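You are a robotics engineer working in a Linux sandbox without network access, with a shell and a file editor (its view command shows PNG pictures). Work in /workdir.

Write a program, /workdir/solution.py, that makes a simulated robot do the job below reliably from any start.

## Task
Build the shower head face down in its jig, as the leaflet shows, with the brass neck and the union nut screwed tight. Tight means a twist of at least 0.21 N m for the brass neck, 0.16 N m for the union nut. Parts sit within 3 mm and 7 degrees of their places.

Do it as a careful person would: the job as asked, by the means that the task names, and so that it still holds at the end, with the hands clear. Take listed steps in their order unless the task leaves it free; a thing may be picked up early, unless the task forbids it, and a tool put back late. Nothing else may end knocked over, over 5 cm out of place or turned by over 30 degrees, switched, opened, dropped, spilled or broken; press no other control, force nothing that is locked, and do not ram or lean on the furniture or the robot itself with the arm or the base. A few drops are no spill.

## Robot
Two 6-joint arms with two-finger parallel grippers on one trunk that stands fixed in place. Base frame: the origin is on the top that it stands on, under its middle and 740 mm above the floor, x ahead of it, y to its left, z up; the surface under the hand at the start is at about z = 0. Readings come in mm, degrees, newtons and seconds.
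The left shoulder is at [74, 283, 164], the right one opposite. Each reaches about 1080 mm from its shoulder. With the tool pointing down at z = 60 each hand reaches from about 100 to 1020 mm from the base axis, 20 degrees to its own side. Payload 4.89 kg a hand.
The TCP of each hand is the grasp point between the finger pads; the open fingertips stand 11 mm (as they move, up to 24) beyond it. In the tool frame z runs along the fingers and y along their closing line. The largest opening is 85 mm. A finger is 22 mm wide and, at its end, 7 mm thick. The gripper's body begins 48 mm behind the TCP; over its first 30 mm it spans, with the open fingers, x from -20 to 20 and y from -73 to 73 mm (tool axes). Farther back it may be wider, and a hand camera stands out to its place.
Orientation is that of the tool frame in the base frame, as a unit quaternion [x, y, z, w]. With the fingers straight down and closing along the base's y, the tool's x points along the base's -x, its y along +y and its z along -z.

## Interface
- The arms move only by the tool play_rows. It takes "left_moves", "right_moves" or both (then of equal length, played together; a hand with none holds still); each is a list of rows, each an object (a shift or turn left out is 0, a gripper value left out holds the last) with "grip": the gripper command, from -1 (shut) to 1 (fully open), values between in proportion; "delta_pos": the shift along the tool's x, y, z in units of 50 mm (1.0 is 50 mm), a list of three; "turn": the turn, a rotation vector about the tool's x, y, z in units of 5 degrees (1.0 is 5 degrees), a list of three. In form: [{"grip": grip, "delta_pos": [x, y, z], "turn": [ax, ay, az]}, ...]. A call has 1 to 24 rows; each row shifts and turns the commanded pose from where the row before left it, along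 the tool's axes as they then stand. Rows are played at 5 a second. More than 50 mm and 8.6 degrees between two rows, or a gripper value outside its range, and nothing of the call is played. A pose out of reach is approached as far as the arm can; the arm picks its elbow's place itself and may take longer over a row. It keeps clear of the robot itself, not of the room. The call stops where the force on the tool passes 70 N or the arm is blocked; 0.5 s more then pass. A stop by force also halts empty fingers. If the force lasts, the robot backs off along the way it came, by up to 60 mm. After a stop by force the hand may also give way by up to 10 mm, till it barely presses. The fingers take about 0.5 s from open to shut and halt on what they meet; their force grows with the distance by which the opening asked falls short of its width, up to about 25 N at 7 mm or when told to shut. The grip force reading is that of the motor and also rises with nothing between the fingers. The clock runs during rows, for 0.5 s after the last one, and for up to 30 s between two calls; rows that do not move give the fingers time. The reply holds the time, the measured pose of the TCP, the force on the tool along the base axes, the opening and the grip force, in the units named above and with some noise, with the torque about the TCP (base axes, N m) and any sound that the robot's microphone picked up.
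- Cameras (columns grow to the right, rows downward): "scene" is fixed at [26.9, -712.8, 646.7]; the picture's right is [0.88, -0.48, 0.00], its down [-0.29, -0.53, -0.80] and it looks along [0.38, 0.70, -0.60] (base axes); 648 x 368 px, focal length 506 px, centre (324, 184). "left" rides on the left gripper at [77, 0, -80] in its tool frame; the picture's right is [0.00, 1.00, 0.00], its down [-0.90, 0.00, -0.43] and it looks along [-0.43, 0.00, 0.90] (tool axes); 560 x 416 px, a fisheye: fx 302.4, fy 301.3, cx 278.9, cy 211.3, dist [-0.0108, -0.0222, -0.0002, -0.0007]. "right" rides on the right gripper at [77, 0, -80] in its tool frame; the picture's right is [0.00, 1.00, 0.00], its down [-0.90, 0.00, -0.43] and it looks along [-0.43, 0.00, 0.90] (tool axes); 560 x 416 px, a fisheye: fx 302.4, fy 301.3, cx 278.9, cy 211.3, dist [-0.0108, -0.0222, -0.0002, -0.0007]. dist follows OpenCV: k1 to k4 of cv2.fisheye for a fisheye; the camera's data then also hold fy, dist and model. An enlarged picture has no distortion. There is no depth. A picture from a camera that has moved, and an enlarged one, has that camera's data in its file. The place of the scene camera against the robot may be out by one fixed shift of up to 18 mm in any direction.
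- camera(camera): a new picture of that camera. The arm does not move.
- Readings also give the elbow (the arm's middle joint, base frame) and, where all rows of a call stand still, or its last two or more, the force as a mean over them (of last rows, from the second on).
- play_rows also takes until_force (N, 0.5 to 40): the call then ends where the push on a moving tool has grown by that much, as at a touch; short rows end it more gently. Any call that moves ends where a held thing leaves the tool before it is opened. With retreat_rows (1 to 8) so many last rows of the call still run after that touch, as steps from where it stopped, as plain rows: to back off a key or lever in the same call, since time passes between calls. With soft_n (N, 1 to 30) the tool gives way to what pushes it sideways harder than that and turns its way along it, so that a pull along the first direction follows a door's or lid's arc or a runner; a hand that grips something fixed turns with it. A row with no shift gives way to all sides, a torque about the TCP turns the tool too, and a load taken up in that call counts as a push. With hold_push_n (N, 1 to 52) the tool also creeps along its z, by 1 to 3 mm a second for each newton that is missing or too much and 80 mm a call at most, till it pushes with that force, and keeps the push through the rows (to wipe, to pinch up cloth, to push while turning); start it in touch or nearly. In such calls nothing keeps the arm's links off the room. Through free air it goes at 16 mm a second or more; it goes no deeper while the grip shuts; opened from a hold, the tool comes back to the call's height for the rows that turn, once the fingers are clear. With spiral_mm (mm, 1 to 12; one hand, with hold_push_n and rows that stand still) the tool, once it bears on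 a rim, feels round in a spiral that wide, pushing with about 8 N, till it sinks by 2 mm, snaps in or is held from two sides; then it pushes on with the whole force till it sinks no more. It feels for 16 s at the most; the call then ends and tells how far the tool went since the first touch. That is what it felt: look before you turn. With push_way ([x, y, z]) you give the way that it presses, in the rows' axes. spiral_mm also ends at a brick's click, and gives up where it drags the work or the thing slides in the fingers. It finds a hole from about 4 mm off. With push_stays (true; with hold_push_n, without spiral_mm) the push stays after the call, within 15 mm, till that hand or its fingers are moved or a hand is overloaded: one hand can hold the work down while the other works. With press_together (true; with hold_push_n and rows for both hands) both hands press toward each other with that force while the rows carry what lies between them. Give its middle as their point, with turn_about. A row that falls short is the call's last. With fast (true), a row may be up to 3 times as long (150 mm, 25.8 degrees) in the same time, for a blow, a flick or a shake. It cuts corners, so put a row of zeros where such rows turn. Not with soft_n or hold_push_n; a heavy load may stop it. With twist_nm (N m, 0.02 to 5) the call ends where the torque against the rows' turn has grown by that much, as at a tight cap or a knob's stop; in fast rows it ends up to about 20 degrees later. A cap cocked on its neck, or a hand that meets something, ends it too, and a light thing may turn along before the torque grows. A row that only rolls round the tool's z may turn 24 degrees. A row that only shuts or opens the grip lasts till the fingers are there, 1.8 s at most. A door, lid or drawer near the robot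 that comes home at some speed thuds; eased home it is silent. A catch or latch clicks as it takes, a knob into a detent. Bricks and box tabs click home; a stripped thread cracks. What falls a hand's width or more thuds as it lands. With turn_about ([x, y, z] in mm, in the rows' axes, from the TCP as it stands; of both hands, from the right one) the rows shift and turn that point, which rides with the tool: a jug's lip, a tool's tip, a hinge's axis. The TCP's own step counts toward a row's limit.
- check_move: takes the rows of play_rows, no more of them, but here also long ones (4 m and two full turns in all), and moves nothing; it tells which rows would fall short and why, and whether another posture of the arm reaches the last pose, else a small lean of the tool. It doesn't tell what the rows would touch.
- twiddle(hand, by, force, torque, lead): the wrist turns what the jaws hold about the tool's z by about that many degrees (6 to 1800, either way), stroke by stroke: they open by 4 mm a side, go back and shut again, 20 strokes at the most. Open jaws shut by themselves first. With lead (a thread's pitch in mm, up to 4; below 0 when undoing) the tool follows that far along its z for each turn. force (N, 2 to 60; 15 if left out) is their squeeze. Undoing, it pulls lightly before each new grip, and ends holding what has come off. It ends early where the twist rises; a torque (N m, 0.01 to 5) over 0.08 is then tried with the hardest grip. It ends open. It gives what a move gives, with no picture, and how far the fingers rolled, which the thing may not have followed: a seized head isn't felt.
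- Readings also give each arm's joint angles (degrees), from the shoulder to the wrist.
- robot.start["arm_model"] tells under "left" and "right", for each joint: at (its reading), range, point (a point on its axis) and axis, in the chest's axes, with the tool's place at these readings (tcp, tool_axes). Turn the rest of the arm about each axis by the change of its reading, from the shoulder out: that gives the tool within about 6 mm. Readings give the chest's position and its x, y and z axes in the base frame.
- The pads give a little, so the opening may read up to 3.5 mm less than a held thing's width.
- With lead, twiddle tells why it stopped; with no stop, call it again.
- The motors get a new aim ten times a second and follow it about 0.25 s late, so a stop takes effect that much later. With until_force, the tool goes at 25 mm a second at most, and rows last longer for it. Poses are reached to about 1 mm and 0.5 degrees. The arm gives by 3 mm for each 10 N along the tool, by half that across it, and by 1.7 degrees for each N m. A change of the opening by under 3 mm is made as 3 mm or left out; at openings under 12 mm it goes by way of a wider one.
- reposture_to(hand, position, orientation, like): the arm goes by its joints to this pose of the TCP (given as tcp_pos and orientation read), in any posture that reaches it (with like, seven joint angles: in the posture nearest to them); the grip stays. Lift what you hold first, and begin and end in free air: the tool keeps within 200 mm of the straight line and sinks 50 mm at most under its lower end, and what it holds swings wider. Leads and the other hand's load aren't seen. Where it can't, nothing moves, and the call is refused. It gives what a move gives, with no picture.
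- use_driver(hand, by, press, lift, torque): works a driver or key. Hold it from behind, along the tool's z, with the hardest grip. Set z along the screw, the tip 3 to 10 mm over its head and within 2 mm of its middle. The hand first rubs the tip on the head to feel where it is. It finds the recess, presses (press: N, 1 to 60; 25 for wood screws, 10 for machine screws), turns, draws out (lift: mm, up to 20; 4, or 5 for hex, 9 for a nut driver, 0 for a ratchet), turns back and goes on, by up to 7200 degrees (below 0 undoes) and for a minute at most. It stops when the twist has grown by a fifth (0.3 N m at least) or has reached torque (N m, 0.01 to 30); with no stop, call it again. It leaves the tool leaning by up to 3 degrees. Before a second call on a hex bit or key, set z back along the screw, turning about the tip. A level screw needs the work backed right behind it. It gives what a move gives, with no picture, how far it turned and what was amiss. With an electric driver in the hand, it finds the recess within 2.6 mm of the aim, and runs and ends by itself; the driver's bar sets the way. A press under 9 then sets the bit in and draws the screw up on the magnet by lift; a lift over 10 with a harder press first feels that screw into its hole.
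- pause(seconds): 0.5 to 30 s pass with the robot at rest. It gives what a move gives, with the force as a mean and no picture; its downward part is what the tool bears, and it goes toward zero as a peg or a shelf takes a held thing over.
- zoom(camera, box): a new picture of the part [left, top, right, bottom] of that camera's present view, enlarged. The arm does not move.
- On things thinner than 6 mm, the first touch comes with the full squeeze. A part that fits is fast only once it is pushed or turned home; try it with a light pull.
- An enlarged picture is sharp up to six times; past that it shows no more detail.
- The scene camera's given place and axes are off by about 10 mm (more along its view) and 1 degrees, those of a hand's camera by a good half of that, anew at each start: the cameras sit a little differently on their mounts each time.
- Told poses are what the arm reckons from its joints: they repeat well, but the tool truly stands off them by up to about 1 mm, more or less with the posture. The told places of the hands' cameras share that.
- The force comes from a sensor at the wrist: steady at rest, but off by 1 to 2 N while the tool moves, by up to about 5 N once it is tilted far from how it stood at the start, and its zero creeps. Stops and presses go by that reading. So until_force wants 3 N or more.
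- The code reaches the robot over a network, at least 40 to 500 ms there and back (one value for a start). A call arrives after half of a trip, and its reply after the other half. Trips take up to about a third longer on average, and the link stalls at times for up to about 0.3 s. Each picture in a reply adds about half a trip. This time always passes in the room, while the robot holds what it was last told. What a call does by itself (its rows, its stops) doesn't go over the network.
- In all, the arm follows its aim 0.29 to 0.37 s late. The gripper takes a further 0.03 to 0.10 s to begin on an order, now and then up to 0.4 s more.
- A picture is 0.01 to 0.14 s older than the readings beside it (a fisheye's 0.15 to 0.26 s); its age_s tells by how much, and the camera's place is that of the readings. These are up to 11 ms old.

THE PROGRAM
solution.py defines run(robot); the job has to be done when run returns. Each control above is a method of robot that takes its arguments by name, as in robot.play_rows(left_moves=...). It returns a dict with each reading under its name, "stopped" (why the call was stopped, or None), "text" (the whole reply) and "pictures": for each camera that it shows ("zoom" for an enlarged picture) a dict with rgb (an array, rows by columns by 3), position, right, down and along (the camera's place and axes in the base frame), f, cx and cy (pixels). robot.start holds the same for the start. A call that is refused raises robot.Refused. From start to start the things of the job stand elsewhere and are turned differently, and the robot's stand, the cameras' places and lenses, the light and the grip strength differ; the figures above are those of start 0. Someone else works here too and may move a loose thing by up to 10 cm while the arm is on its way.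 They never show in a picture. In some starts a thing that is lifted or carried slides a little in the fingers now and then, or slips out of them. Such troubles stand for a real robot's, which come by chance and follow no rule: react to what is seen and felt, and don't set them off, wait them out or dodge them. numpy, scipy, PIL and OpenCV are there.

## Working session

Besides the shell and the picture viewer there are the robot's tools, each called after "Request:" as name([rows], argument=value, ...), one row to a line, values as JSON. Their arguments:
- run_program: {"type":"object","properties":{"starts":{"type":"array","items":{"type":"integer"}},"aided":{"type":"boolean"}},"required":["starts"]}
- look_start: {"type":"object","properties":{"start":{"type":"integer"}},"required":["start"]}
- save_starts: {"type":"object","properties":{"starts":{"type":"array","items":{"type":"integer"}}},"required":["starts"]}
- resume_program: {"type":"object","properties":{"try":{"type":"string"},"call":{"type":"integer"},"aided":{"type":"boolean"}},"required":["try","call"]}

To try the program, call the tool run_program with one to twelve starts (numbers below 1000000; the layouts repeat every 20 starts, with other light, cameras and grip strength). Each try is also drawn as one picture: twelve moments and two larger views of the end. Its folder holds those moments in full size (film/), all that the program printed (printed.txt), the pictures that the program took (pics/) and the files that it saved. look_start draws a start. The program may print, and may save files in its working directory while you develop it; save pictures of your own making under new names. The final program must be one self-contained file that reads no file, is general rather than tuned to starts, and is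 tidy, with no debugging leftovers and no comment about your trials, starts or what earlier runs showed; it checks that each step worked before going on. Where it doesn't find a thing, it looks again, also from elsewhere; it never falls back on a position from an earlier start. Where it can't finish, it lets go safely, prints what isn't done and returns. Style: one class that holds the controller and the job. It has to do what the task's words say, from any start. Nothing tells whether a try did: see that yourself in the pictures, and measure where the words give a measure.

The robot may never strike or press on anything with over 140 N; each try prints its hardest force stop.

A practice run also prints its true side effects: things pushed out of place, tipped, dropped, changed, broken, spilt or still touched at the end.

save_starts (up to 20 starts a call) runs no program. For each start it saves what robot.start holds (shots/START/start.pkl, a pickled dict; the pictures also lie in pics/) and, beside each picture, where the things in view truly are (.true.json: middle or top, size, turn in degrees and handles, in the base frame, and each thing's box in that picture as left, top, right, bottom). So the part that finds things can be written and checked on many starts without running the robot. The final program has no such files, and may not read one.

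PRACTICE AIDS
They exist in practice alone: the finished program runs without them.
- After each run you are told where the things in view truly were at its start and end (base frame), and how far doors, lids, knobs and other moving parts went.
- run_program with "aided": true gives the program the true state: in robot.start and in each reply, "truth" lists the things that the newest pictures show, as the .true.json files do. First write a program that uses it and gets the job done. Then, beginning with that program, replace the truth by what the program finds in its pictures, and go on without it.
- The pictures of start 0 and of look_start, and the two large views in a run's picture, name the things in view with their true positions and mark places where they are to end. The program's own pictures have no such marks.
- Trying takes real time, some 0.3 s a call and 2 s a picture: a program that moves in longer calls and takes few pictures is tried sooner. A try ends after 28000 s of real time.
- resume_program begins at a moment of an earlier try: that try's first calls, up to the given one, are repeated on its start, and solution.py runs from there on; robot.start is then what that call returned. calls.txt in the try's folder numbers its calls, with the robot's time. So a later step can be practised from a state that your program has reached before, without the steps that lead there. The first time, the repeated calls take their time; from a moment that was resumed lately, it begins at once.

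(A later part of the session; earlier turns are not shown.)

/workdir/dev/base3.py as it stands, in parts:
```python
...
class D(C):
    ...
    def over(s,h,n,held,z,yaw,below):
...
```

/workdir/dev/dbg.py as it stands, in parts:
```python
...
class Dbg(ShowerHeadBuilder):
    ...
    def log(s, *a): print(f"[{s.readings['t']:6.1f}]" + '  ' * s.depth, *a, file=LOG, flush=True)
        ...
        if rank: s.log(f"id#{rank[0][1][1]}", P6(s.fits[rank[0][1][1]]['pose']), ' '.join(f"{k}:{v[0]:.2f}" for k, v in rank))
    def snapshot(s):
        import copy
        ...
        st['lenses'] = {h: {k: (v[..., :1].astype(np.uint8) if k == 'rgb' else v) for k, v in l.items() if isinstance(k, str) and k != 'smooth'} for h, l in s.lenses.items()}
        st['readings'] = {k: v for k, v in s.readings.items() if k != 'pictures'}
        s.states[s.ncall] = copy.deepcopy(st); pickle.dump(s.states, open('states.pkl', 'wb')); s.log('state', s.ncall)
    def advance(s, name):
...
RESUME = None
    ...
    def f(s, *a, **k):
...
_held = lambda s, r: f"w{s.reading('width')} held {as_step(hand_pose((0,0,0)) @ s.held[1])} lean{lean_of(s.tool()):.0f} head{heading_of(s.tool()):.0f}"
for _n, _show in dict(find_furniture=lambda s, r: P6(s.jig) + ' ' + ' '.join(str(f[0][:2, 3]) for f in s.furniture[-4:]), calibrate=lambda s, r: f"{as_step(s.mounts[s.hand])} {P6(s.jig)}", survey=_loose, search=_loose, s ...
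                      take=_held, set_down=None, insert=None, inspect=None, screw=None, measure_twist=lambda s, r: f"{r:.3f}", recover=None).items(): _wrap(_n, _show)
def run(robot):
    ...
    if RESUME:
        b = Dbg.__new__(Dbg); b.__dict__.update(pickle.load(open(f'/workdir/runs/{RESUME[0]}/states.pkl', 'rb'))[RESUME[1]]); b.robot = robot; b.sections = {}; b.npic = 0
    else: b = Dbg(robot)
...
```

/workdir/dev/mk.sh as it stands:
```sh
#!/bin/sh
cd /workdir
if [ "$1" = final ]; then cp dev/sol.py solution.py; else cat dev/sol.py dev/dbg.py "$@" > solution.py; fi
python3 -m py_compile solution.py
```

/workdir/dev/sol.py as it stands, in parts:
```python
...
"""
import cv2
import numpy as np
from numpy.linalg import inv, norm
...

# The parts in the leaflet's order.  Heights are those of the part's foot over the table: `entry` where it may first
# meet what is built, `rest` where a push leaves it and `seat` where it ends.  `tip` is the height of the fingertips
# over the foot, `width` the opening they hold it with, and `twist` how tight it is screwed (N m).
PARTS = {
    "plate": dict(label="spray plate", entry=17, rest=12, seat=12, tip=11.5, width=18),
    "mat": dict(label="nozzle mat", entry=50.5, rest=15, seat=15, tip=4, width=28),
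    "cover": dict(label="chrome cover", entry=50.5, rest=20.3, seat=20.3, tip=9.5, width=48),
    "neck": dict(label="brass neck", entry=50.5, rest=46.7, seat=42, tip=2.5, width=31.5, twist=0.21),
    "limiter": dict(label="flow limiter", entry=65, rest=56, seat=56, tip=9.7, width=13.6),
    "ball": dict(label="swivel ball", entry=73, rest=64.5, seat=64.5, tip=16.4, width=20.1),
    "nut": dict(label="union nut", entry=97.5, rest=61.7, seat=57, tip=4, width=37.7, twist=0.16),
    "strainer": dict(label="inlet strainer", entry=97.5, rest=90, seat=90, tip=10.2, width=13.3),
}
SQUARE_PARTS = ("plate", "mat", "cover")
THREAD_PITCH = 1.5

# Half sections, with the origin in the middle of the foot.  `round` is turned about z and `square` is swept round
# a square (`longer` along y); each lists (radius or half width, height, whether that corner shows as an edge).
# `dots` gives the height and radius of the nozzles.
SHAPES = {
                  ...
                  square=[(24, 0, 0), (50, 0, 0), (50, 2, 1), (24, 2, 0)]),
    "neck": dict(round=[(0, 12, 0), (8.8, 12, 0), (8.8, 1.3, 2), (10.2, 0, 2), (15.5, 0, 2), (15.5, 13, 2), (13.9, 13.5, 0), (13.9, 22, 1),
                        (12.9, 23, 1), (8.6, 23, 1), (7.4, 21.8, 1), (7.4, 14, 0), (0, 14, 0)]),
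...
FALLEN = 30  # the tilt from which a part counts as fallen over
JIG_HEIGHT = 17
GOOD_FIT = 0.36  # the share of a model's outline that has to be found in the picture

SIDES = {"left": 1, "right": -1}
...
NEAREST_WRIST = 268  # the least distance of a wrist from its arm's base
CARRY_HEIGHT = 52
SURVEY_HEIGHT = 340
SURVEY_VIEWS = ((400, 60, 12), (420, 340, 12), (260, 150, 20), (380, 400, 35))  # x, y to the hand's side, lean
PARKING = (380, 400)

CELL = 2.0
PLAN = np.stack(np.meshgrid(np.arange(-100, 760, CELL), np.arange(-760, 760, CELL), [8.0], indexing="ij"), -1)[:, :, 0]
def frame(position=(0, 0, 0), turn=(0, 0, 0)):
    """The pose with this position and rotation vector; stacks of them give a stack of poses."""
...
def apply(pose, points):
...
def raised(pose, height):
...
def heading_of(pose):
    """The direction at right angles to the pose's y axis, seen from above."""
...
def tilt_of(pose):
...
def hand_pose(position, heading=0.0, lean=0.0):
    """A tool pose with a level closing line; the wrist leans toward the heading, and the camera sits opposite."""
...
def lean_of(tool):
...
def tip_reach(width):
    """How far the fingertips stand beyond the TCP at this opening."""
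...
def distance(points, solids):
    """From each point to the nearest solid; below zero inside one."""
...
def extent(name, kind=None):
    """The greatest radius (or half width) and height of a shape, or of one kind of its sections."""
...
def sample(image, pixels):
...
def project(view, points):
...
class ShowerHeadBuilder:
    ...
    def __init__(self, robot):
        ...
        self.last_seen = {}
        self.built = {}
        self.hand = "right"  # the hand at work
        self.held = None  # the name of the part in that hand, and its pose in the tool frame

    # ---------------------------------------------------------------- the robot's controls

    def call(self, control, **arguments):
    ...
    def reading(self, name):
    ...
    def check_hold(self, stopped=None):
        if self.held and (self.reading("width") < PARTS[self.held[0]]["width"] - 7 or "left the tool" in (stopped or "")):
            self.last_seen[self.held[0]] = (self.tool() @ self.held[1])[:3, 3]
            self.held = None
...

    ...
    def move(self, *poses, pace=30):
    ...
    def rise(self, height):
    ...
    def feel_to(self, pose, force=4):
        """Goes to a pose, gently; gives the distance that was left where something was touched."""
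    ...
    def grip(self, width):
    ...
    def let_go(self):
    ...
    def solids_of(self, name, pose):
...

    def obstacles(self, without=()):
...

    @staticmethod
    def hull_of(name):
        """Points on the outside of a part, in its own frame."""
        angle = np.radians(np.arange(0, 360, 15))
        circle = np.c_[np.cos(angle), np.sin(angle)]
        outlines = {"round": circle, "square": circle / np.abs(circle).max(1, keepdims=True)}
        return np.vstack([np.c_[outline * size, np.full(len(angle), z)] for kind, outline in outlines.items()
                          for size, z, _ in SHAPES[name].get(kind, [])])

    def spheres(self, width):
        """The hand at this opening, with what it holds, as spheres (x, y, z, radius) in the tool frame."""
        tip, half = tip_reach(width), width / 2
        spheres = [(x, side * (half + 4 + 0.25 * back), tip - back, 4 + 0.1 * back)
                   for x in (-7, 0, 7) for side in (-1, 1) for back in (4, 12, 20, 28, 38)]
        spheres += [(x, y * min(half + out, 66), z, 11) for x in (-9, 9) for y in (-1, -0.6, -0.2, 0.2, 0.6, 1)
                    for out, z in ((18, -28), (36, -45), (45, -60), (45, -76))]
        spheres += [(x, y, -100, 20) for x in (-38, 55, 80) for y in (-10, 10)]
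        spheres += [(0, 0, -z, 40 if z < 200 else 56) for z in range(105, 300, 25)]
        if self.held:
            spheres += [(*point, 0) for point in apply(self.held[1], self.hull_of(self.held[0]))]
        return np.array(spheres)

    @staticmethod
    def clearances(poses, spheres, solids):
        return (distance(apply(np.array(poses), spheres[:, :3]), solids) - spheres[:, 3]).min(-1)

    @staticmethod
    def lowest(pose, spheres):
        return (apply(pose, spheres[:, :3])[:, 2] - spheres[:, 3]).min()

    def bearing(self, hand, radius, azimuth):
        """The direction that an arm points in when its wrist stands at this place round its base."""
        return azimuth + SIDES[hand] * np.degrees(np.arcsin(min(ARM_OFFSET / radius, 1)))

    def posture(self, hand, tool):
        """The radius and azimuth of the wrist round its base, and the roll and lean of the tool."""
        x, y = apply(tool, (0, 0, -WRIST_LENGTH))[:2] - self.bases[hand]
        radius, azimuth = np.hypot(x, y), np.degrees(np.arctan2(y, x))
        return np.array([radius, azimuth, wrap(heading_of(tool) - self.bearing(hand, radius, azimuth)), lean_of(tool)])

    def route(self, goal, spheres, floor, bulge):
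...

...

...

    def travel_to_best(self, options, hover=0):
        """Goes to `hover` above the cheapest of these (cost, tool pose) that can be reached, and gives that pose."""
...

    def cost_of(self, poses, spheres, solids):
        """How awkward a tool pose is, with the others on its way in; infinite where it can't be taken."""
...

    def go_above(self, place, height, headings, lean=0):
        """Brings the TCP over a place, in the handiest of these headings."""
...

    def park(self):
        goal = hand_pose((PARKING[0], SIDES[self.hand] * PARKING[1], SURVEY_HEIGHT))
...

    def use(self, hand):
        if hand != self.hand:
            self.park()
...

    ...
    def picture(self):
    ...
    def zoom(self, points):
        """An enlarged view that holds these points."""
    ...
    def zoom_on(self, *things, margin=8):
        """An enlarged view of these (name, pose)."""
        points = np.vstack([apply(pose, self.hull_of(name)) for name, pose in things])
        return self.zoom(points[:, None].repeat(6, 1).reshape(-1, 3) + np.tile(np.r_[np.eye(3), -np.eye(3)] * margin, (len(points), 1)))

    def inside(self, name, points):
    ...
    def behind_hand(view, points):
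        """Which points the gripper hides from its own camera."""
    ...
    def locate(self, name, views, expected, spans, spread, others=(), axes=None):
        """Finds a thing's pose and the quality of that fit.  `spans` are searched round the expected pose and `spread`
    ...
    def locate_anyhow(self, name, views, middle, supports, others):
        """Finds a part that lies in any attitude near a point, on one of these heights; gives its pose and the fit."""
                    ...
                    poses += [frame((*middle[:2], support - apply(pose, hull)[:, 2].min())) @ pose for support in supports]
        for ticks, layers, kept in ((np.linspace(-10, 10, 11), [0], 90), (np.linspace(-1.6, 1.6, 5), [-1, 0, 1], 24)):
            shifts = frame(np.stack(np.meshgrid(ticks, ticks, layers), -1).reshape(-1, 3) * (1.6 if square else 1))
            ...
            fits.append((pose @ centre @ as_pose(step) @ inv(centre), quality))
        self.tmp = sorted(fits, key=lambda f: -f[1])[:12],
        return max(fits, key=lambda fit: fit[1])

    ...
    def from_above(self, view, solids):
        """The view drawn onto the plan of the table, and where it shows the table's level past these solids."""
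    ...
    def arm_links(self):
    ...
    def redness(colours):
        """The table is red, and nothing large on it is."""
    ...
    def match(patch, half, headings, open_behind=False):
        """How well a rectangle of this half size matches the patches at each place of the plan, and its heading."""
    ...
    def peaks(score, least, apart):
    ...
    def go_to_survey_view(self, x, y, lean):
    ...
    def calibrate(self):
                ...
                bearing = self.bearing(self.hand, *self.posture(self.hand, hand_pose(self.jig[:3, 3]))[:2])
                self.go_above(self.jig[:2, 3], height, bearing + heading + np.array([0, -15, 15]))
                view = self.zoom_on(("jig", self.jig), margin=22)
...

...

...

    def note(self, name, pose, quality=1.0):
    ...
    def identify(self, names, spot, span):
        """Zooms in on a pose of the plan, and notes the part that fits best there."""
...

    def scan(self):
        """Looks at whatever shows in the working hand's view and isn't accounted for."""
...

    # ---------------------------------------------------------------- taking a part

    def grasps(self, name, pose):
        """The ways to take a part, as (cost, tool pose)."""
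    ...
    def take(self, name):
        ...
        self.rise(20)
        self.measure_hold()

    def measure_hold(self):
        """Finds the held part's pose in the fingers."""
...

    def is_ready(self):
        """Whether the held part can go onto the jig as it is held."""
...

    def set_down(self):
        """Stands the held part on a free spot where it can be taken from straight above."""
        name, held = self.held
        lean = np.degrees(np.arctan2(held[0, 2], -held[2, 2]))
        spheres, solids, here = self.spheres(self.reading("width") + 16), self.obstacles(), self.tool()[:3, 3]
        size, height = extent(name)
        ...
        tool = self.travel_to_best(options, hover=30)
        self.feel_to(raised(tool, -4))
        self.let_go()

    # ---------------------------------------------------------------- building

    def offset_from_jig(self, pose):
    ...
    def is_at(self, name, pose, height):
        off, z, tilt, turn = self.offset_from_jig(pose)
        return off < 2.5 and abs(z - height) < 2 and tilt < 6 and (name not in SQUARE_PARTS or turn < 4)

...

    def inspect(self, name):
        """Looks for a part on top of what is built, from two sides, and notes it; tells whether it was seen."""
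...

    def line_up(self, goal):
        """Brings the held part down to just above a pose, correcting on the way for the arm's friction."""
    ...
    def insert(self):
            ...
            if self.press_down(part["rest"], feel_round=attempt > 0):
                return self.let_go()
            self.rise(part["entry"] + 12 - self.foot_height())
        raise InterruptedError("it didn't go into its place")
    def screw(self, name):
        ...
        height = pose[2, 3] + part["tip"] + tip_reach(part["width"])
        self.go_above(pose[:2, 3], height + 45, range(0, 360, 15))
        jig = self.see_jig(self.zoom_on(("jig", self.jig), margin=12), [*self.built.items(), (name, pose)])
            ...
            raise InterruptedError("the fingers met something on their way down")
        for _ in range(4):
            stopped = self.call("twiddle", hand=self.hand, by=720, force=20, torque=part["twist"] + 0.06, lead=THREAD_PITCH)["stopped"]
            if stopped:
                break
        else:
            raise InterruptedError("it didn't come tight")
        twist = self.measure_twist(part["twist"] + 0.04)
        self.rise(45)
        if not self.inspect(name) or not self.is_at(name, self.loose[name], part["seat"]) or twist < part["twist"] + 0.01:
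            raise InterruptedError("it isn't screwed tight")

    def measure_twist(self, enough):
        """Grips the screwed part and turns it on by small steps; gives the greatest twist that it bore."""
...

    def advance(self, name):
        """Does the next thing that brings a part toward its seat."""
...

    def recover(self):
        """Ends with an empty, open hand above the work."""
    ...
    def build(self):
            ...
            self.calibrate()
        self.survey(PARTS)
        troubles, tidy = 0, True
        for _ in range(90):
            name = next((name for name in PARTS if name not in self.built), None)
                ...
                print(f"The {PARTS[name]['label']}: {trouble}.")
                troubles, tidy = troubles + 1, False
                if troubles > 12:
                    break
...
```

```bash
cd /workdir; python3 - <<'E'
s=open('dev/sol.py').read()
def between(a,b,new):
    global s
    i=s.index(a); j=s.index(b,i); s=s[:i]+new+s[j:]
def rep(a,b):
    global s
    assert s.count(a)==1,(a,s.count(a)); s=s.replace(a,b)

between('# The parts in the leaflet','SQUARE_PARTS =','''# The parts in the leaflet's order.  Heights are those of the part's foot over the table: `entry` where it may first
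# meet what is built, `rest` where a push leaves it and `seat` where it ends.  `tip` is the height of the fingertips
# over the foot, `width` the opening they hold it with, `waist` the height at which it is held when it has fallen
# over, and `twist` how tight it is screwed (N m).
PARTS = {
    "plate": dict(label="spray plate", entry=17, rest=12, seat=12, tip=11.5, width=18),
    "mat": dict(label="nozzle mat", entry=50.5, rest=15, seat=15, tip=4, width=28),
    "cover": dict(label="chrome cover", entry=50.5, rest=20.3, seat=20.3, tip=9.5, width=48),
    "neck": dict(label="brass neck", entry=50.5, rest=46.7, seat=42, tip=2.5, width=31.5, waist=12, twist=0.21),
    "limiter": dict(label="flow limiter", entry=65, rest=56, seat=56, tip=9.7, width=13.6, waist=11.5),
    "ball": dict(label="swivel ball", entry=73, rest=64.5, seat=64.5, tip=16.4, width=20.1, waist=27),
    "nut": dict(label="union nut", entry=97.5, rest=61.7, seat=57, tip=4, width=37.7, waist=13, twist=0.16),
    "strainer": dict(label="inlet strainer", entry=97.5, rest=90, seat=90, tip=10.2, width=13.3, waist=11),
}
''')
rep('''# a square (`longer` along y); each lists (radius or half width, height, whether that corner shows as an edge).
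# `dots` gives the height and radius of the nozzles.''','''# a square (`longer` along y); each lists (radius or half width, height, mark).  A corner marked 1 shows as an edge,
# one marked 2 only when the part has fallen over.  `dots` gives the height and radius of the nozzles.''')
between('    "neck": dict(round=','JIG_HEIGHT = 17','''    "neck": dict(round=[(0, 12, 0), (8.8, 12, 0), (8.8, 1.3, 0), (10.2, 0, 2), (15.5, 0, 2), (15.5, 9, 2),
                        (15.5, 13, 2), (13.9, 13.5, 0), (13.9, 22, 1), (12.9, 23, 1), (8.6, 23, 1), (7.4, 21.8, 1),
                        (7.4, 14, 0), (0, 14, 0)]),
    "limiter": dict(round=[(0, 0, 0), (6, 0, 2), (7, 1, 1), (7, 3.2, 1), (7, 4.8, 1), (7, 16, 1), (6, 17, 1),
                           (4, 17.2, 1), (0, 17.2, 0)]),
    "ball": dict(round=[(0, 12, 0), (8.5, 12, 0), (8.5, 0, 2), (9.4, 0, 2), (11.3, 2.9, 0), (12.4, 6.6, 0),
                        (12.4, 9.8, 0), (11.5, 13, 0), (10, 15.5, 1), (10, 26.5, 0), (10.4, 26.7, 1), (10.4, 32.1, 1),
                        (9.5, 33, 1), (8.1, 33, 1), (7, 31.8, 1), (7, 24.5, 0), (0, 24.5, 0)]),
    "nut": dict(round=[(14, 1, 0), (15.2, 0, 2), (18.3, 0, 2), (18.3, 21, 2), (18, 24, 0), (17.9, 25, 1), (11, 25, 1),
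                       (11, 23, 0), (14, 20, 0)]),
    "strainer": dict(round=[(0, 0, 0), (6, 0, 2), (6.6, 1, 1), (6.6, 7.4, 2), (10, 7.4, 1), (10, 9.6, 1), (7, 10, 1),
                            (7, 17, 1), (4, 20, 1), (0, 20, 0)]),
}
FALLEN = 45  # the tilt from which a part counts as fallen over
''')
rep('JIG_HEIGHT = 17\n','')
rep('CARRY_HEIGHT = 52\n','LEANS = (-42, 60)  # how far the hand can lean with its fingertips at the table\nCARRY_HEIGHT = 52\n')
rep('''        self.built = {}
''','''        self.built = {}
        self.jig_views = {}  # by the number of parts built: the hand that last looked at the jig, and its views
        self.shaken = False  # whether something went wrong since the top of what is built was last seen
''')
between('        if self.held and (self.reading("width") <','            self.last_seen[self.held[0]]','''        if self.held and (self.reading("width") < 6 or "left the tool" in (stopped or "")):
''')
between('    def go_above(','    def park(','''    def go_above(self, place, distance, headings, leans=(0, 20, 35)):
        """Points the hand down at a place from this far away, in the handiest of these headings and leans."""
        spheres, solids = self.spheres(self.reading("width")), self.obstacles()
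        poses = [hand_pose(place, heading, lean) @ frame((0, 0, -distance)) for heading in headings for lean in leans]
        self.travel_to_best([(self.cost_of([pose], spheres, solids) + 3 * lean_of(pose), pose) for pose in poses])

''')
rep('self.go_above(self.jig[:2, 3], height, bearing + heading + np.array([0, -15, 15]))','self.go_above(self.jig[:3, 3], height, bearing + heading + np.array([0, -15, 15]))')
rep('''        return self.zoom(points[:, None].repeat(6, 1).reshape(-1, 3) + np.tile(np.r_[np.eye(3), -np.eye(3)] * margin, (len(points), 1)))
''','''        return self.zoom((points[:, None] + np.r_[np.eye(3), -np.eye(3)] * margin).reshape(-1, 3))
''')
rep('''((np.linspace(-10, 10, 11), [0], 90)''','''((np.linspace(-14, 14, 15), [0], 90)''')
rep('''        self.tmp = sorted(fits, key=lambda f: -f[1])[:12],
''','')

between('    def scan(self):','    # ---------------------------------------------------------------- taking a part','''    def spots(self, view, square):
        """Poses on the table at which a view shows a square or a small thing that isn't accounted for."""
        colours, seen = self.from_above(view, self.obstacles(self.doubtful()) + self.arm_links())
        if not seen.any():
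            return []
        table = seen & (self.redness(colours) > 0.5 * np.percentile(self.redness(colours)[seen], 75))
        if square:
            score, heading = self.match(seen & ~table, (48, 48), np.arange(0, 90, 7.5))
            return [frame((*PLAN[cell][:2], 0), (0, 0, heading[cell])) for cell in self.peaks(score, 0.35, 60)[:4]]
        _, nearest = ndimage.distance_transform_edt(~ndimage.minimum_filter(table, 7), return_indices=True)
        ground = cv2.medianBlur(np.uint8(colours[tuple(nearest)]), 31)
        odd = np.clip(norm(np.log((colours + 20) / (ground + 20.0)), axis=-1) / 0.3 - 0.4, 0, 1)
        ring = np.abs(np.hypot(*np.mgrid[-22:23, -22:23]) * CELL - 36) < 8
        bare = cv2.filter2D(np.float32(table * (1 - odd)), -1, ring / ring.sum(), borderType=cv2.BORDER_CONSTANT)
        score = cv2.GaussianBlur(odd * seen, (0, 0), 3.5) * bare
        return [frame((*PLAN[cell][:2], 0)) for cell in self.peaks(score, 0.18, 20)[:7]]

    def doubtful(self):
        return [name for name in self.loose if self.fit_quality[name] < 0.5]

    def unbuilt(self, square):
        return [name for name in PARTS if name not in self.built and (name in SQUARE_PARTS) == square]

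    def survey_views(self):
        """Gives views of the table from high up, one after another."""
        for hand in sorted(SIDES, key=lambda hand: hand != self.hand):
            for view in SURVEY_VIEWS:
                self.use(hand)
                if self.go_to_survey_view(*view):
                    yield self.picture()

    def survey(self):
        """Finds the parts that stand on the table."""
        for view in self.survey_views():
            for square in (True, False):
                for spot in self.spots(view, square):
                    if set(self.unbuilt(square)) - set(self.loose) or self.doubtful():
                        self.identify(self.unbuilt(square), spot, 10)
            if len(self.loose) == len(PARTS) and not self.doubtful():
                return

    def surface(self, points):
        """The height of the jig, the parts or the table under these points."""
        heights = np.zeros(points.shape[:-1])
        for solid in self.obstacles()[len(self.furniture):]:
            level = solid[0][2, 3]
            heights = np.maximum(heights, (distance(points * (1, 1, 0) + (0, 0, level), [solid]) < 0) * (level + solid[1][2]))
        return heights

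    def changes_at_jig(self, square):
        """Gives the points on and beside the jig that look different from when the last part went on."""
        hand, views = self.jig_views[len(self.built)]
        points = apply(self.jig, np.moveaxis(np.mgrid[-140:141:CELL, -140:141:CELL, 0:1], 0, -1)[:, :, 0])
        near = distance(points, self.solids_of("jig", self.jig)) < (70 if square else 25)
        points[..., 2] = self.surface(points) + 8
        found = []
        for view in views:
            self.use(hand)
            self.travel_to_best([(0, view["tool"])])
            before, after = (np.log(sample(cv2.GaussianBlur(each["rgb"], (0, 0), 1), project(each, points)) + 20)
                             for each in (view, self.picture()))
            change = norm(after - before - np.median(after - before, axis=(0, 1)), axis=-1)
            change = np.clip(change / 0.3 - 0.4, 0, 1) * near * ~self.behind_hand(view, points)
            score = cv2.GaussianBlur(change, (0, 0), 14 if square else 4)
            found += [(score[cell], points[cell]) for cell in self.peaks(score, 0.2, 25)]
        return [point for _, point in sorted(found, key=lambda change: -change[0])[:4]]

    def sightings(self, name):
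        """Gives points at which a lost part may lie: first round where it was last, then all over the table."""
        square, place = name in SQUARE_PARTS, self.last_seen.get(name)
        if place is not None and norm(place[:2] - self.jig[:2, 3]) < 170:
            yield from self.changes_at_jig(square)
        for heading in (0, 90, -90) if place is not None else ():
            self.use(self.nearer_hand(place))
            with suppress(InterruptedError):
                self.go_above(place * (1, 1, 0), 220, heading + np.array([0, -25, 25]))
                yield from (spot[:3, 3] + (0, 0, 8) for spot in self.spots(self.picture(), square)[:3])
        for view in self.survey_views():
            yield from (spot[:3, 3] + (0, 0, 8) for spot in self.spots(view, square)[:3])

    def examine(self, names, point):
        """Looks closely at a point from two sides, and notes the part that lies there in whatever attitude."""
        views, turns = [], np.array([0, -30, 30, -60, 60, -90, 90, 180])
        for turns in (turns, turns[3:7]):
            with suppress(InterruptedError):
                self.go_above(point, 130, heading_of(self.tool()) + turns)
                views.append(self.zoom(point + np.r_[np.eye(3), -np.eye(3)] * (110 if names[0] in SQUARE_PARTS else 80)))
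        if not views:
            return
        reach = 70 if names[0] in SQUARE_PARTS else 16
        supports = np.unique(self.surface(point + np.mgrid[-4:5, -4:5, 0:1].reshape(3, -1).T * reach / 4).round())
        others = [("jig", self.jig), *self.built.items()] if supports.any() else []
        fits = {name: self.locate_anyhow(name, views, point, supports, others) for name in names}
        name = max(fits, key=lambda name: fits[name][1])
        if fits[name][1] > GOOD_FIT + 0.05:
            self.note(name, *fits[name])

    def search(self, name):
        """Finds a part that isn't where it was."""
        self.grip(85)
        tried = []
        for point in self.sightings(name):
            if all(norm(point[:2] - other[:2]) > 10 for other in tried):
                tried.append(point)
                self.use(self.nearer_hand(point))
                self.grip(85)
                self.examine(self.unbuilt(name in SQUARE_PARTS), point)
                if name in self.loose:
                    return
        raise RuntimeError(f"the {PARTS[name]['label']} wasn't found")

''')
rep('''    def use(self, hand):
''','''    def nearer_hand(self, point):
        """The hand on a point's side of the table; near the middle, the one that is at work."""
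        return self.hand if point[1] * SIDES[self.hand] > -30 else "left" if point[1] > 0 else "right"

    def use(self, hand):
''')
rep('import cv2\n','from contextlib import suppress\n\nimport cv2\n')

between('    def grasps(self, name, pose):','    def is_ready(self):','''    @staticmethod
    def lean_to_rest(held):
        """The lean of the hand at which a part that is held like this stands on the table, or else lies on it."""
        if abs(held[1, 2]) > 0.7:
            return 0.0
        lean = np.degrees(np.arctan2(held[0, 2], -held[2, 2]))
        return np.clip(lean if LEANS[0] - 14 < lean < LEANS[1] + 14 else lean - 90 * np.sign(lean), *LEANS)

    def standing_grasps(self, name, pose):
        """The ways to take a part that stands, as (cost, tool pose)."""
        part = PARTS[name]
        for turn in range(0, 360, 15):
            for lean in range(-40, 41, 10):
                low = 1 if lean >= 0 else -1  # the side on which a leaning pad's corner stands lowest
                corner = hand_pose((low * max(11 - abs(lean) / 4, 4), 0, part["tip"]), 0, lean)
                tool = pose @ frame(turn=(0, 0, turn)) @ corner @ frame((low * 11, 0, -tip_reach(part["width"])))
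                direct = lean == 0 and (name not in SQUARE_PARTS or turn % 90 == 0)
                yield 0 if direct else 70 + abs(lean) + 10 * (lean < 0), tool

    def fallen_grasps(self, name, pose, floor):
        """The ways to take a part that has fallen over, as (cost, tool pose); the cheapest let it be stood up."""
        reach, axis = tip_reach(PARTS[name]["width"]), pose[:3, 2]
        waist, middle = apply(pose, [(0, 0, PARTS[name]["waist"]), (0, 0, extent(name)[1] / 2)])
        heading = np.degrees(np.arctan2(axis[1], axis[0]))
        ways = [(waist, heading + turn, lean, 0) for turn in range(0, 360, 180 if axis[2] > -0.97 else 15)
                for lean in range(-40, 61, 10)]
        ways += [(middle, heading + turn, 0, aside) for turn in (-90, 90) for aside in (-7, 0, 7) if abs(axis[2]) < 0.4]
        for point, heading, lean, aside in ways:
            tool = hand_pose(point, heading, lean) @ frame((aside, 0, 6 - reach))
            tool = raised(tool, max(floor + 1.5 - apply(tool, [(-11, 0, reach), (11, 0, reach)])[:, 2].min(), 0))
            held = inv(tool) @ pose
            tilt = tilt_of(hand_pose((0, 0, 0), 0, self.lean_to_rest(held)) @ held)
            yield 2 * tilt if tilt < 15 else 200 + 4 * abs(tilt - 90) + 100 * (point is middle), tool

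    def choose_grasp(self, name, pose):
        """Goes above the best grasp for a part and opens the fingers for it; gives that grasp in the part's frame."""
        hull, fallen = apply(pose, self.hull_of(name)), tilt_of(pose) > FALLEN
        floor, solids = hull[:, 2].min(), self.obstacles([name])
        if not fallen and self.offset_from_jig(pose)[0] < 10:
            solids = self.furniture
        solids = [solid for solid in solids if tilt_of(solid[0]) > 8 or solid[0][2, 3] + solid[1][2] > floor + 2]

        def way_in(tool, spare):
            width = np.ptp(hull @ tool[:3, 1]) if fallen else PARTS[name]["width"]
            return [raised(tool, z) for z in (0, 15, 30, 50)], min(width + spare, 85)

        options = []
        for cost, tool in self.fallen_grasps(name, pose, floor) if fallen else self.standing_grasps(name, pose):
            poses, opening = way_in(tool, 9)
            options.append((cost + self.cost_of(poses, self.spheres(opening), solids), tool))
        self.grip(PARTS[name]["width"] + 22)
        tool = self.travel_to_best(options, hover=50)
        for spare in (44, 22, 15, 9) if fallen else (22, 15, 9):
            poses, opening = way_in(tool, spare)
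            if self.clearances(poses, self.spheres(opening), solids).min() > spare / 4:
                break
        self.grip(opening)
        return inv(pose) @ tool

    def take(self, name):
        """Picks up a part; tells whether it is held so that it can go straight onto the jig."""
        part, pose, square = PARTS[name], self.loose[name], name in SQUARE_PARTS
        self.use("left" if pose[1, 3] > 0 else "right")
        grasp, fallen = self.choose_grasp(name, pose), tilt_of(pose) > FALLEN
        if fallen:
            pose, quality = self.locate(name, [self.zoom_on((name, pose), margin=55)], pose, (14, 14, 0, 0, 0, 10),
                                        (20, 20, 0.5, 1, 1, 10))
        else:
            pose, quality = self.locate(name, [self.zoom_on((name, pose), margin=12)], pose, (7, 7, 0, 0, 0, 3 * square),
                                        (10, 10, 0.5, 0.2, 0.2, 5 if square else 0.01))
        del self.loose[name]
        if quality < GOOD_FIT:
            raise InterruptedError("it isn't where it was seen")
        self.move(raised(pose @ grasp, 30))
        if self.feel_to(pose @ grasp) > 3:
            raise InterruptedError("the fingers met something on their way down")
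        self.grip(0)
        if abs(self.reading("width") - part["width"]) > (14 if fallen else 3) or self.reading("width") < 10:
            raise InterruptedError("the fingers didn't close on it")
        self.held = name, inv(self.tool()) @ pose
        self.rise(20)
        return not fallen and self.measure_hold() and self.is_ready()

    def measure_hold(self):
        """Finds the held part's pose in the fingers; tells whether it was seen."""
        name, held = self.held
        square = name in SQUARE_PARTS
        squashed = np.diag([1, self.reading("width") / 30 if name == "mat" else 1, 1, 1])
        tool = self.tool()
        pose, quality = self.locate(name, [self.zoom_on((name, tool @ held))], tool @ squashed @ held,
                                    (3, 0 if square else 1.5, 4, 0, 4 * square, 4 * square),
                                    (10, 1, 10, 1, 8, 10 if square else 0.01),
                                    axes=tool @ frame((0, 0, tip_reach(self.reading("width")) - 8)))
        if quality > GOOD_FIT:
            found = inv(squashed) @ inv(tool) @ pose
            self.held = name, frame(found[:3, 3], Rotation.from_matrix(found[:3, :3]).as_rotvec(degrees=True))
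        return quality > GOOD_FIT

''')
between('    def set_down(self):','        spheres, solids, here','''    def set_down(self):
        """Puts the held part on a free spot, standing if the hand can lean far enough for that."""
        name, held = self.held
        lean = self.lean_to_rest(held)
''')
rep('(name not in SQUARE_PARTS or turn < 4)','(name not in SQUARE_PARTS or turn < 2)')
between('    def inspect(self, name):','    def line_up(','''    def look_at_jig(self, count, *things):
        """Gives enlarged views of the jig from two sides, and keeps whole ones as its look with `count` parts on."""
        self.grip(85)
        wholes, views = [], []
        for turns in ((0, -30, 30), (90, -90, 60, -60)):
            self.go_above(self.jig[:3, 3], 150, heading_of(self.tool()) + np.array(turns))
            wholes.append(self.picture())
            view = self.zoom_on(("jig", self.jig), *things, margin=12)
            view["pose"] = self.jig @ inv(self.see_jig(view, things)) @ view["pose"]
            views.append(view)
        self.jig_views[count] = self.hand, wholes
        return views

    def inspect(self, name):
        """Looks for a part on top of those that come before it, and notes it if it is seen."""
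        square, expected = name in SQUARE_PARTS, raised(self.jig, PARTS[name]["rest"])
        below = list(self.built.items())
        views = self.look_at_jig(len(below) + 1, *below, (name, expected))
        pose, quality = self.locate(name, views, expected, (2, 2, 7, 0, 0, 2 * square),
                                    (4, 4, 10, 4, 4, 5 if square else 0.01), below + [("jig", self.jig)] * bool(below))
        self.last_seen[name] = expected[:3, 3]
        if quality > GOOD_FIT:
            self.note(name, pose)

    def is_seated(self, name):
        return name in self.loose and self.is_at(name, self.loose[name], PARTS[name]["seat"])

''')
rep('''            self.measure_hold()
            if not self.is_ready():
''','''            if not self.measure_hold() or not self.is_ready():
''')
rep('''                return self.let_go()
''','''                self.let_go()
                del self.loose[name]
                return self.inspect(name)
''')
rep("self.go_above(pose[:2, 3], height + 45, range(0, 360, 15))","self.go_above(pose[:3, 3] * (1, 1, 0), height + 45, range(0, 360, 15), leans=[0])")
between('        for _ in range(4):\n            stopped','    def measure_twist','''        for _ in range(4):
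            if self.call("twiddle", hand=self.hand, by=720, force=20, torque=part["twist"] + 0.06,
                         lead=THREAD_PITCH)["stopped"]:
                break
        twist = self.measure_twist(part["twist"] + 0.04)
        self.rise(45)
        self.inspect(name)
        if not self.is_seated(name) or twist < part["twist"] + 0.01:
            raise InterruptedError("it isn't screwed tight")

''')
between('    def advance(self, name):','    def recover(self):','''    def check_top(self):
        """Makes sure that the part that went on last is still in its seat; if not, it counts as not built."""
        name, _ = self.built.popitem()
        try:
            self.inspect(name)
        finally:
            if self.is_seated(name):
                self.built[name] = self.loose.pop(name)

    def advance(self, name):
        """Does the next thing that brings a part toward its seat."""
        part = PARTS[name]
        if name not in self.loose:
            self.search(name)
        pose = self.loose[name]
        if "twist" in part and self.is_at(name, pose, np.clip(pose[2, 3], part["seat"], part["rest"])):
            self.screw(name)
        elif self.shaken and self.offset_from_jig(pose)[1] < 30 < self.offset_from_jig(pose)[0] and self.built:
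            self.check_top()
            self.shaken = False
        elif not self.is_seated(name):
            return self.insert() if self.take(name) else self.set_down()
        if self.is_seated(name):
            self.built[name] = self.loose.pop(name)

''')
rep('''        self.survey(PARTS)
''','''        self.look_at_jig(0)
        self.survey()
''')
rep('''                troubles, tidy = troubles + 1, False
''','''                troubles, tidy, self.shaken = troubles + 1, False, True
''')
open('dev/sol.py','w').write(s)
E
python3 -m py_compile dev/sol.py; grep -n "def advance" -A22 dev/sol.py | head -5
```

```text
1118:    def advance(self, name):
1119-        """Does the next thing that brings a part toward its seat."""
1120-        part = PARTS[name]
1121-        if name not in self.loose:
1122-            self.search(name)
```

```bash
cd /workdir; cat > dev/ed.py <<'E'
class Ed:
    def __init__(e,f='/workdir/dev/sol.py'): e.f=f; e.s=open(f).read()
    def between(e,a,b,new):
        assert e.s.count(a)==1,(a,e.s.count(a)); i=e.s.index(a); j=e.s.index(b,i); e.s=e.s[:i]+new+e.s[j:]
    def rep(e,a,b):
        assert e.s.count(a)==1,(a,e.s.count(a)); e.s=e.s.replace(a,b)
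    def save(e): compile(e.s,e.f,'exec'); open(e.f,'w').write(e.s)
E
python3 - <<'E'
import sys; sys.path.insert(0,'dev')
from ed import Ed
e=Ed()
e.between('    def nearer_hand(','    def use(self, hand):','')
e.rep('''    def park(self):''','''    def use_nearer_hand(self, point):
        self.use("left" if point[1] > 0 else "right")

    def park(self):''')
e.between('    def changes_at_jig(','    # ---------------------------------------------------------------- taking a part','''    def changes_at_jig(self, square):
        """The points on and beside the jig that look different from when the last part went on."""
        hand, views = self.jig_views[len(self.built)]
        self.use(hand)
        self.grip(85)
        points = apply(self.jig, np.moveaxis(np.mgrid[-140:141:CELL, -140:141:CELL, 0:1], 0, -1)[:, :, 0])
        beside = distance(points, self.solids_of("jig", self.jig))
        points[..., 2] = self.surface(points) + 8
        found = []
        for view in views:
            self.travel_to_best([(0, view["tool"])])
            before, after = (sample(cv2.GaussianBlur(each["rgb"], (0, 0), 1), project(each, points))
                             for each in (view, self.picture()))
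            change = np.log((after + 20) / (before + 20))
            change = np.clip(norm(change - np.median(change, axis=(0, 1)), axis=-1) / 0.3 - 0.4, 0, 1)
            covered = (beside < (70 if square else 25)) & (self.redness(after) < self.redness(before))
            score = cv2.GaussianBlur(change * ((beside < 0) | covered), (0, 0), 14 if square else 4)
            found += [(score[cell], points[cell]) for cell in self.peaks(score, 0.2, 25)]
        return [point for _, point in sorted(found, key=lambda change: -change[0])[:4]]

    def views_round(self, place):
        """Gives views of the table round a place, one after another."""
        for heading in (0, 90, -90):
            self.use_nearer_hand(place)
            with suppress(InterruptedError):
                self.go_above(place * (1, 1, 0), 220, heading + np.array([0, -25, 25]))
                yield self.picture()

    def sightings(self, name):
        """Gives points at which a lost part may lie: first round where it was last, then all over the table."""
        square, place = name in SQUARE_PARTS, self.last_seen.get(name)
        if place is not None and norm(place[:2] - self.jig[:2, 3]) < 170:
            yield from self.changes_at_jig(square)
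        for view in chain(self.views_round(place) if place is not None else (), self.survey_views()):
            for spot in self.spots(view, square)[:3]:
                yield spot[:3, 3] + (0, 0, 8)

    def examine(self, name, point, rivals=()):
        """Looks closely at a point from two sides, and notes the part or the rival that lies there in any attitude."""
        square, views = name in SQUARE_PARTS, []
        self.grip(85)
        for turns in (range(0, 360, 30), (-90, -60, 60, 90)):
            with suppress(InterruptedError):
                self.go_above(point, 130, heading_of(self.tool()) + np.array(turns))
                views.append(self.zoom(point + np.r_[np.eye(3), -np.eye(3)] * (110 if square else 80)))
        supports = set(self.surface(point + np.mgrid[-4:5, -4:5, 0:1].reshape(3, -1).T * (17 if square else 4)).round())
        if norm(point[:2] - self.jig[:2, 3]) < 20:
            supports.add(PARTS[name]["rest"])
        others = [("jig", self.jig), *self.built.items()] if any(supports) else []
        fits = {kind: self.locate_anyhow(kind, views, point, supports, others) for kind in {name, *rivals} if views}
        best = max(fits, key=lambda kind: fits[kind][1] + 0.08 * (kind == name), default=None)
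        if best and fits[best][1] > GOOD_FIT + (0.05 if best == name else 0.15):
            self.note(best, self.settled(best, fits[best][0]), fits[best][1])

    def settled(self, name, pose):
        """A fitted pose, made upright and put on the table where it is within the fit's error of that."""
        size, height = extent(name)
        if tilt_of(pose) < 60 / size:
            pose = frame(apply(pose, (0, 0, height / 2)) - (0, 0, height / 2), (0, 0, heading_of(pose)))
        floor = apply(pose, self.hull_of(name))[:, 2].min()
        return raised(pose, -floor) if floor < 3 else pose

    def search(self, name):
        """Finds a part that isn't where it was."""
        for _ in range(2):
            tried = []
            for point in self.sightings(name):
                if all(norm(point[:2] - other[:2]) > 10 for other in tried):
                    tried.append(point)
                    self.use_nearer_hand(point)
                    self.examine(name, point, self.unbuilt(name in SQUARE_PARTS))
                if name in self.loose:
                    if self.offset_from_jig(self.loose[name])[0] < 4:
                        self.inspect(name)
                    return
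        raise RuntimeError(f"the {PARTS[name]['label']} wasn't found")

''')
e.rep('from contextlib import suppress\n','from contextlib import suppress\nfrom itertools import chain\n')
e.rep('''        self.use("left" if pose[1, 3] > 0 else "right")
        grasp,''','''        self.use_nearer_hand(pose[:3, 3])
        grasp,''')
e.between('        heading = np.degrees(np.arctan2(axis[1], axis[0]))','            tool = hand_pose(point, heading','''        along = np.degrees(np.arctan2(axis[1], axis[0]))
        ways = [(waist, along + turn, lean, 0) for turn in range(0, 360, 180 if axis[2] > -0.97 else 15)
                for lean in range(-40, 61, 10)]
        if abs(axis[2]) < 0.4:
            ways += [(middle, along + turn, lean, aside) for turn in (-90, 90) for lean in (0, 30) for aside in (-7, 0, 7)]
        for point, heading, lean, aside in ways:
''')
e.rep('''        self.held = None
        self.note(name, self.tool() @ held)
''','''        self.held = None
        self.last_seen[name] = apply(self.tool() @ held, (0, 0, extent(name)[1] / 2))
''')
e.rep('''                del self.loose[name]
                return self.inspect(name)''','''                return self.inspect(name)''')
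e.rep('''        self.feel_to(raised(tool, -4))
        self.let_go()
''','''        self.feel_to(raised(tool, -4))
        self.let_go()
        self.examine(name, self.last_seen[name])
''')
e.between('        elif self.shaken and self.offset','        if self.is_seated(name):\n            self.built[name] = self.loose.pop(name)\n\n    def recover','''        elif self.shaken and self.offset_from_jig(pose)[0] > 85:
            if self.built:
                self.check_top()
            self.shaken = False
        elif not self.is_seated(name):
            return self.insert() if self.take(name) and not self.shaken else self.set_down()
''')
e.save()
e=Ed('/workdir/dev/dbg.py')
e.rep("survey=_loose, search=_loose, scan=None,","survey=_loose, search=_loose, examine=None, check_top=None, choose_grasp=lambda s, r: f\"lean{lean_of(s.tool()):.0f} head{heading_of(s.tool()):.0f} w{s.reading('width')}\", changes_at_jig=lambda s, r: ' '.join(map(str, r)),")
e.rep("    def snapshot(s):",'''    def locate_anyhow(s, name, views, middle, supports, others):
        t0 = time.process_time(); p, q = super().locate_anyhow(name, views, middle, supports, others)
        s.fits.append(dict(name=name, views=[{k: v for k, v in w.items() if isinstance(k, str) and k not in ('rgb', 'smooth')} for w in views], middle=middle, supports=supports, others=list(others), pose=p, q=q))
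        t = s.truth.get(PARTS[name]['label'])
        s.log(f"any#{len(s.fits)-1} {name} q{q:.2f} mid{apply(p, (0, 0, extent(name)[1] / 2))} t{tilt_of(p):.0f} at{middle} sup{sorted(map(int, supports))} {time.process_time()-t0:.0f}s", f"TRUE {t['centre']} t{t['tilt']}" if t else '')
        return p, q
    def snapshot(s):''')
e.rep("        st['readings'] =","        st['jig_views'] = {n: (h, [dict(v, rgb=v['rgb'].astype(np.uint8)) for v in vs]) for n, (h, vs) in s.jig_views.items() if n >= len(s.built) - 1}\n        st['readings'] =")
e.rep("s.states[s.ncall] = copy.deepcopy(st); pickle.dump(s.states, open('states.pkl', 'wb'))","pickle.dump(st, open(f'state{s.ncall}.pkl', 'wb'))")
e.rep("pickle.load(open(f'/workdir/runs/{RESUME[0]}/states.pkl', 'rb'))[RESUME[1]]); b.robot = robot; b.sections = {}; b.npic = 0","pickle.load(open(f'/workdir/runs/{RESUME[0]}/state{RESUME[1]}.pkl', 'rb'))); b.robot = robot; b.sections = {}; b.npic = 0\n        b.jig_views = {n: (h, [dict(v, rgb=v['rgb'].astype(np.float32)) for v in vs]) for n, (h, vs) in b.jig_views.items()}")
e.save()
E
cat > dev/m3.py <<'E'
# practice only: lets parts fall on purpose to exercise the recovery
import random
def MAIN(b):
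    rng=random.Random(int(abs(b.robot.start['left_tcp_pos'][0])*10)); done=set(); insert=b.insert
    def dropping():
        name,held=b.held
        if name in done or name in SKIP: return insert()
        done.add(name); sq=name in SQUARE_PARTS
        here=b.tool()[:3,3]; on=rng.random()<ONJIG; a=rng.uniform(0,6.28); r=rng.uniform(25,75)
        place=b.jig[:3,3]+(r*np.cos(a),r*np.sin(a),0) if on else here*(1,1,0)
        lean=0 if sq else rng.choice([0,30,50,60,60]); z=PARTS[name]['entry']+12 if on else 55
        sp=b.spheres(b.reading('width')); opts=[]
        for h in range(0,360,30):
            t=hand_pose((0,0,0),h+rng.uniform(0,30),lean); mid=apply(t@held,(0,0,10))
            t=frame((*(place-mid)[:2],z-b.lowest(t,sp)))@t
            opts.append((b.cost_of([t],sp,b.obstacles())+rng.random()*5,t))
        b.travel_to_best(opts); b.log('DROP',name,'on jig' if on else 'table',lean,place)
        b.grip(0) if 0 else b.call('play_rows',**{f'{b.hand}_moves':[{'grip':1},{},{}]})
        b.check_hold('left the tool')
    b.insert=dropping
    b.run()
SKIP=(); ONJIG=.5
E
sed -i 's/if troubles > 12:/if troubles > MOST_TROUBLES:/; s/^PARKING = (380, 400)/PARKING = (380, 400)\nMOST_TROUBLES = 20/; s/for _ in range(90):/for _ in range(120):/' dev/sol.py
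dev/mk.sh dev/m3.py
```

```text
(no output)
```

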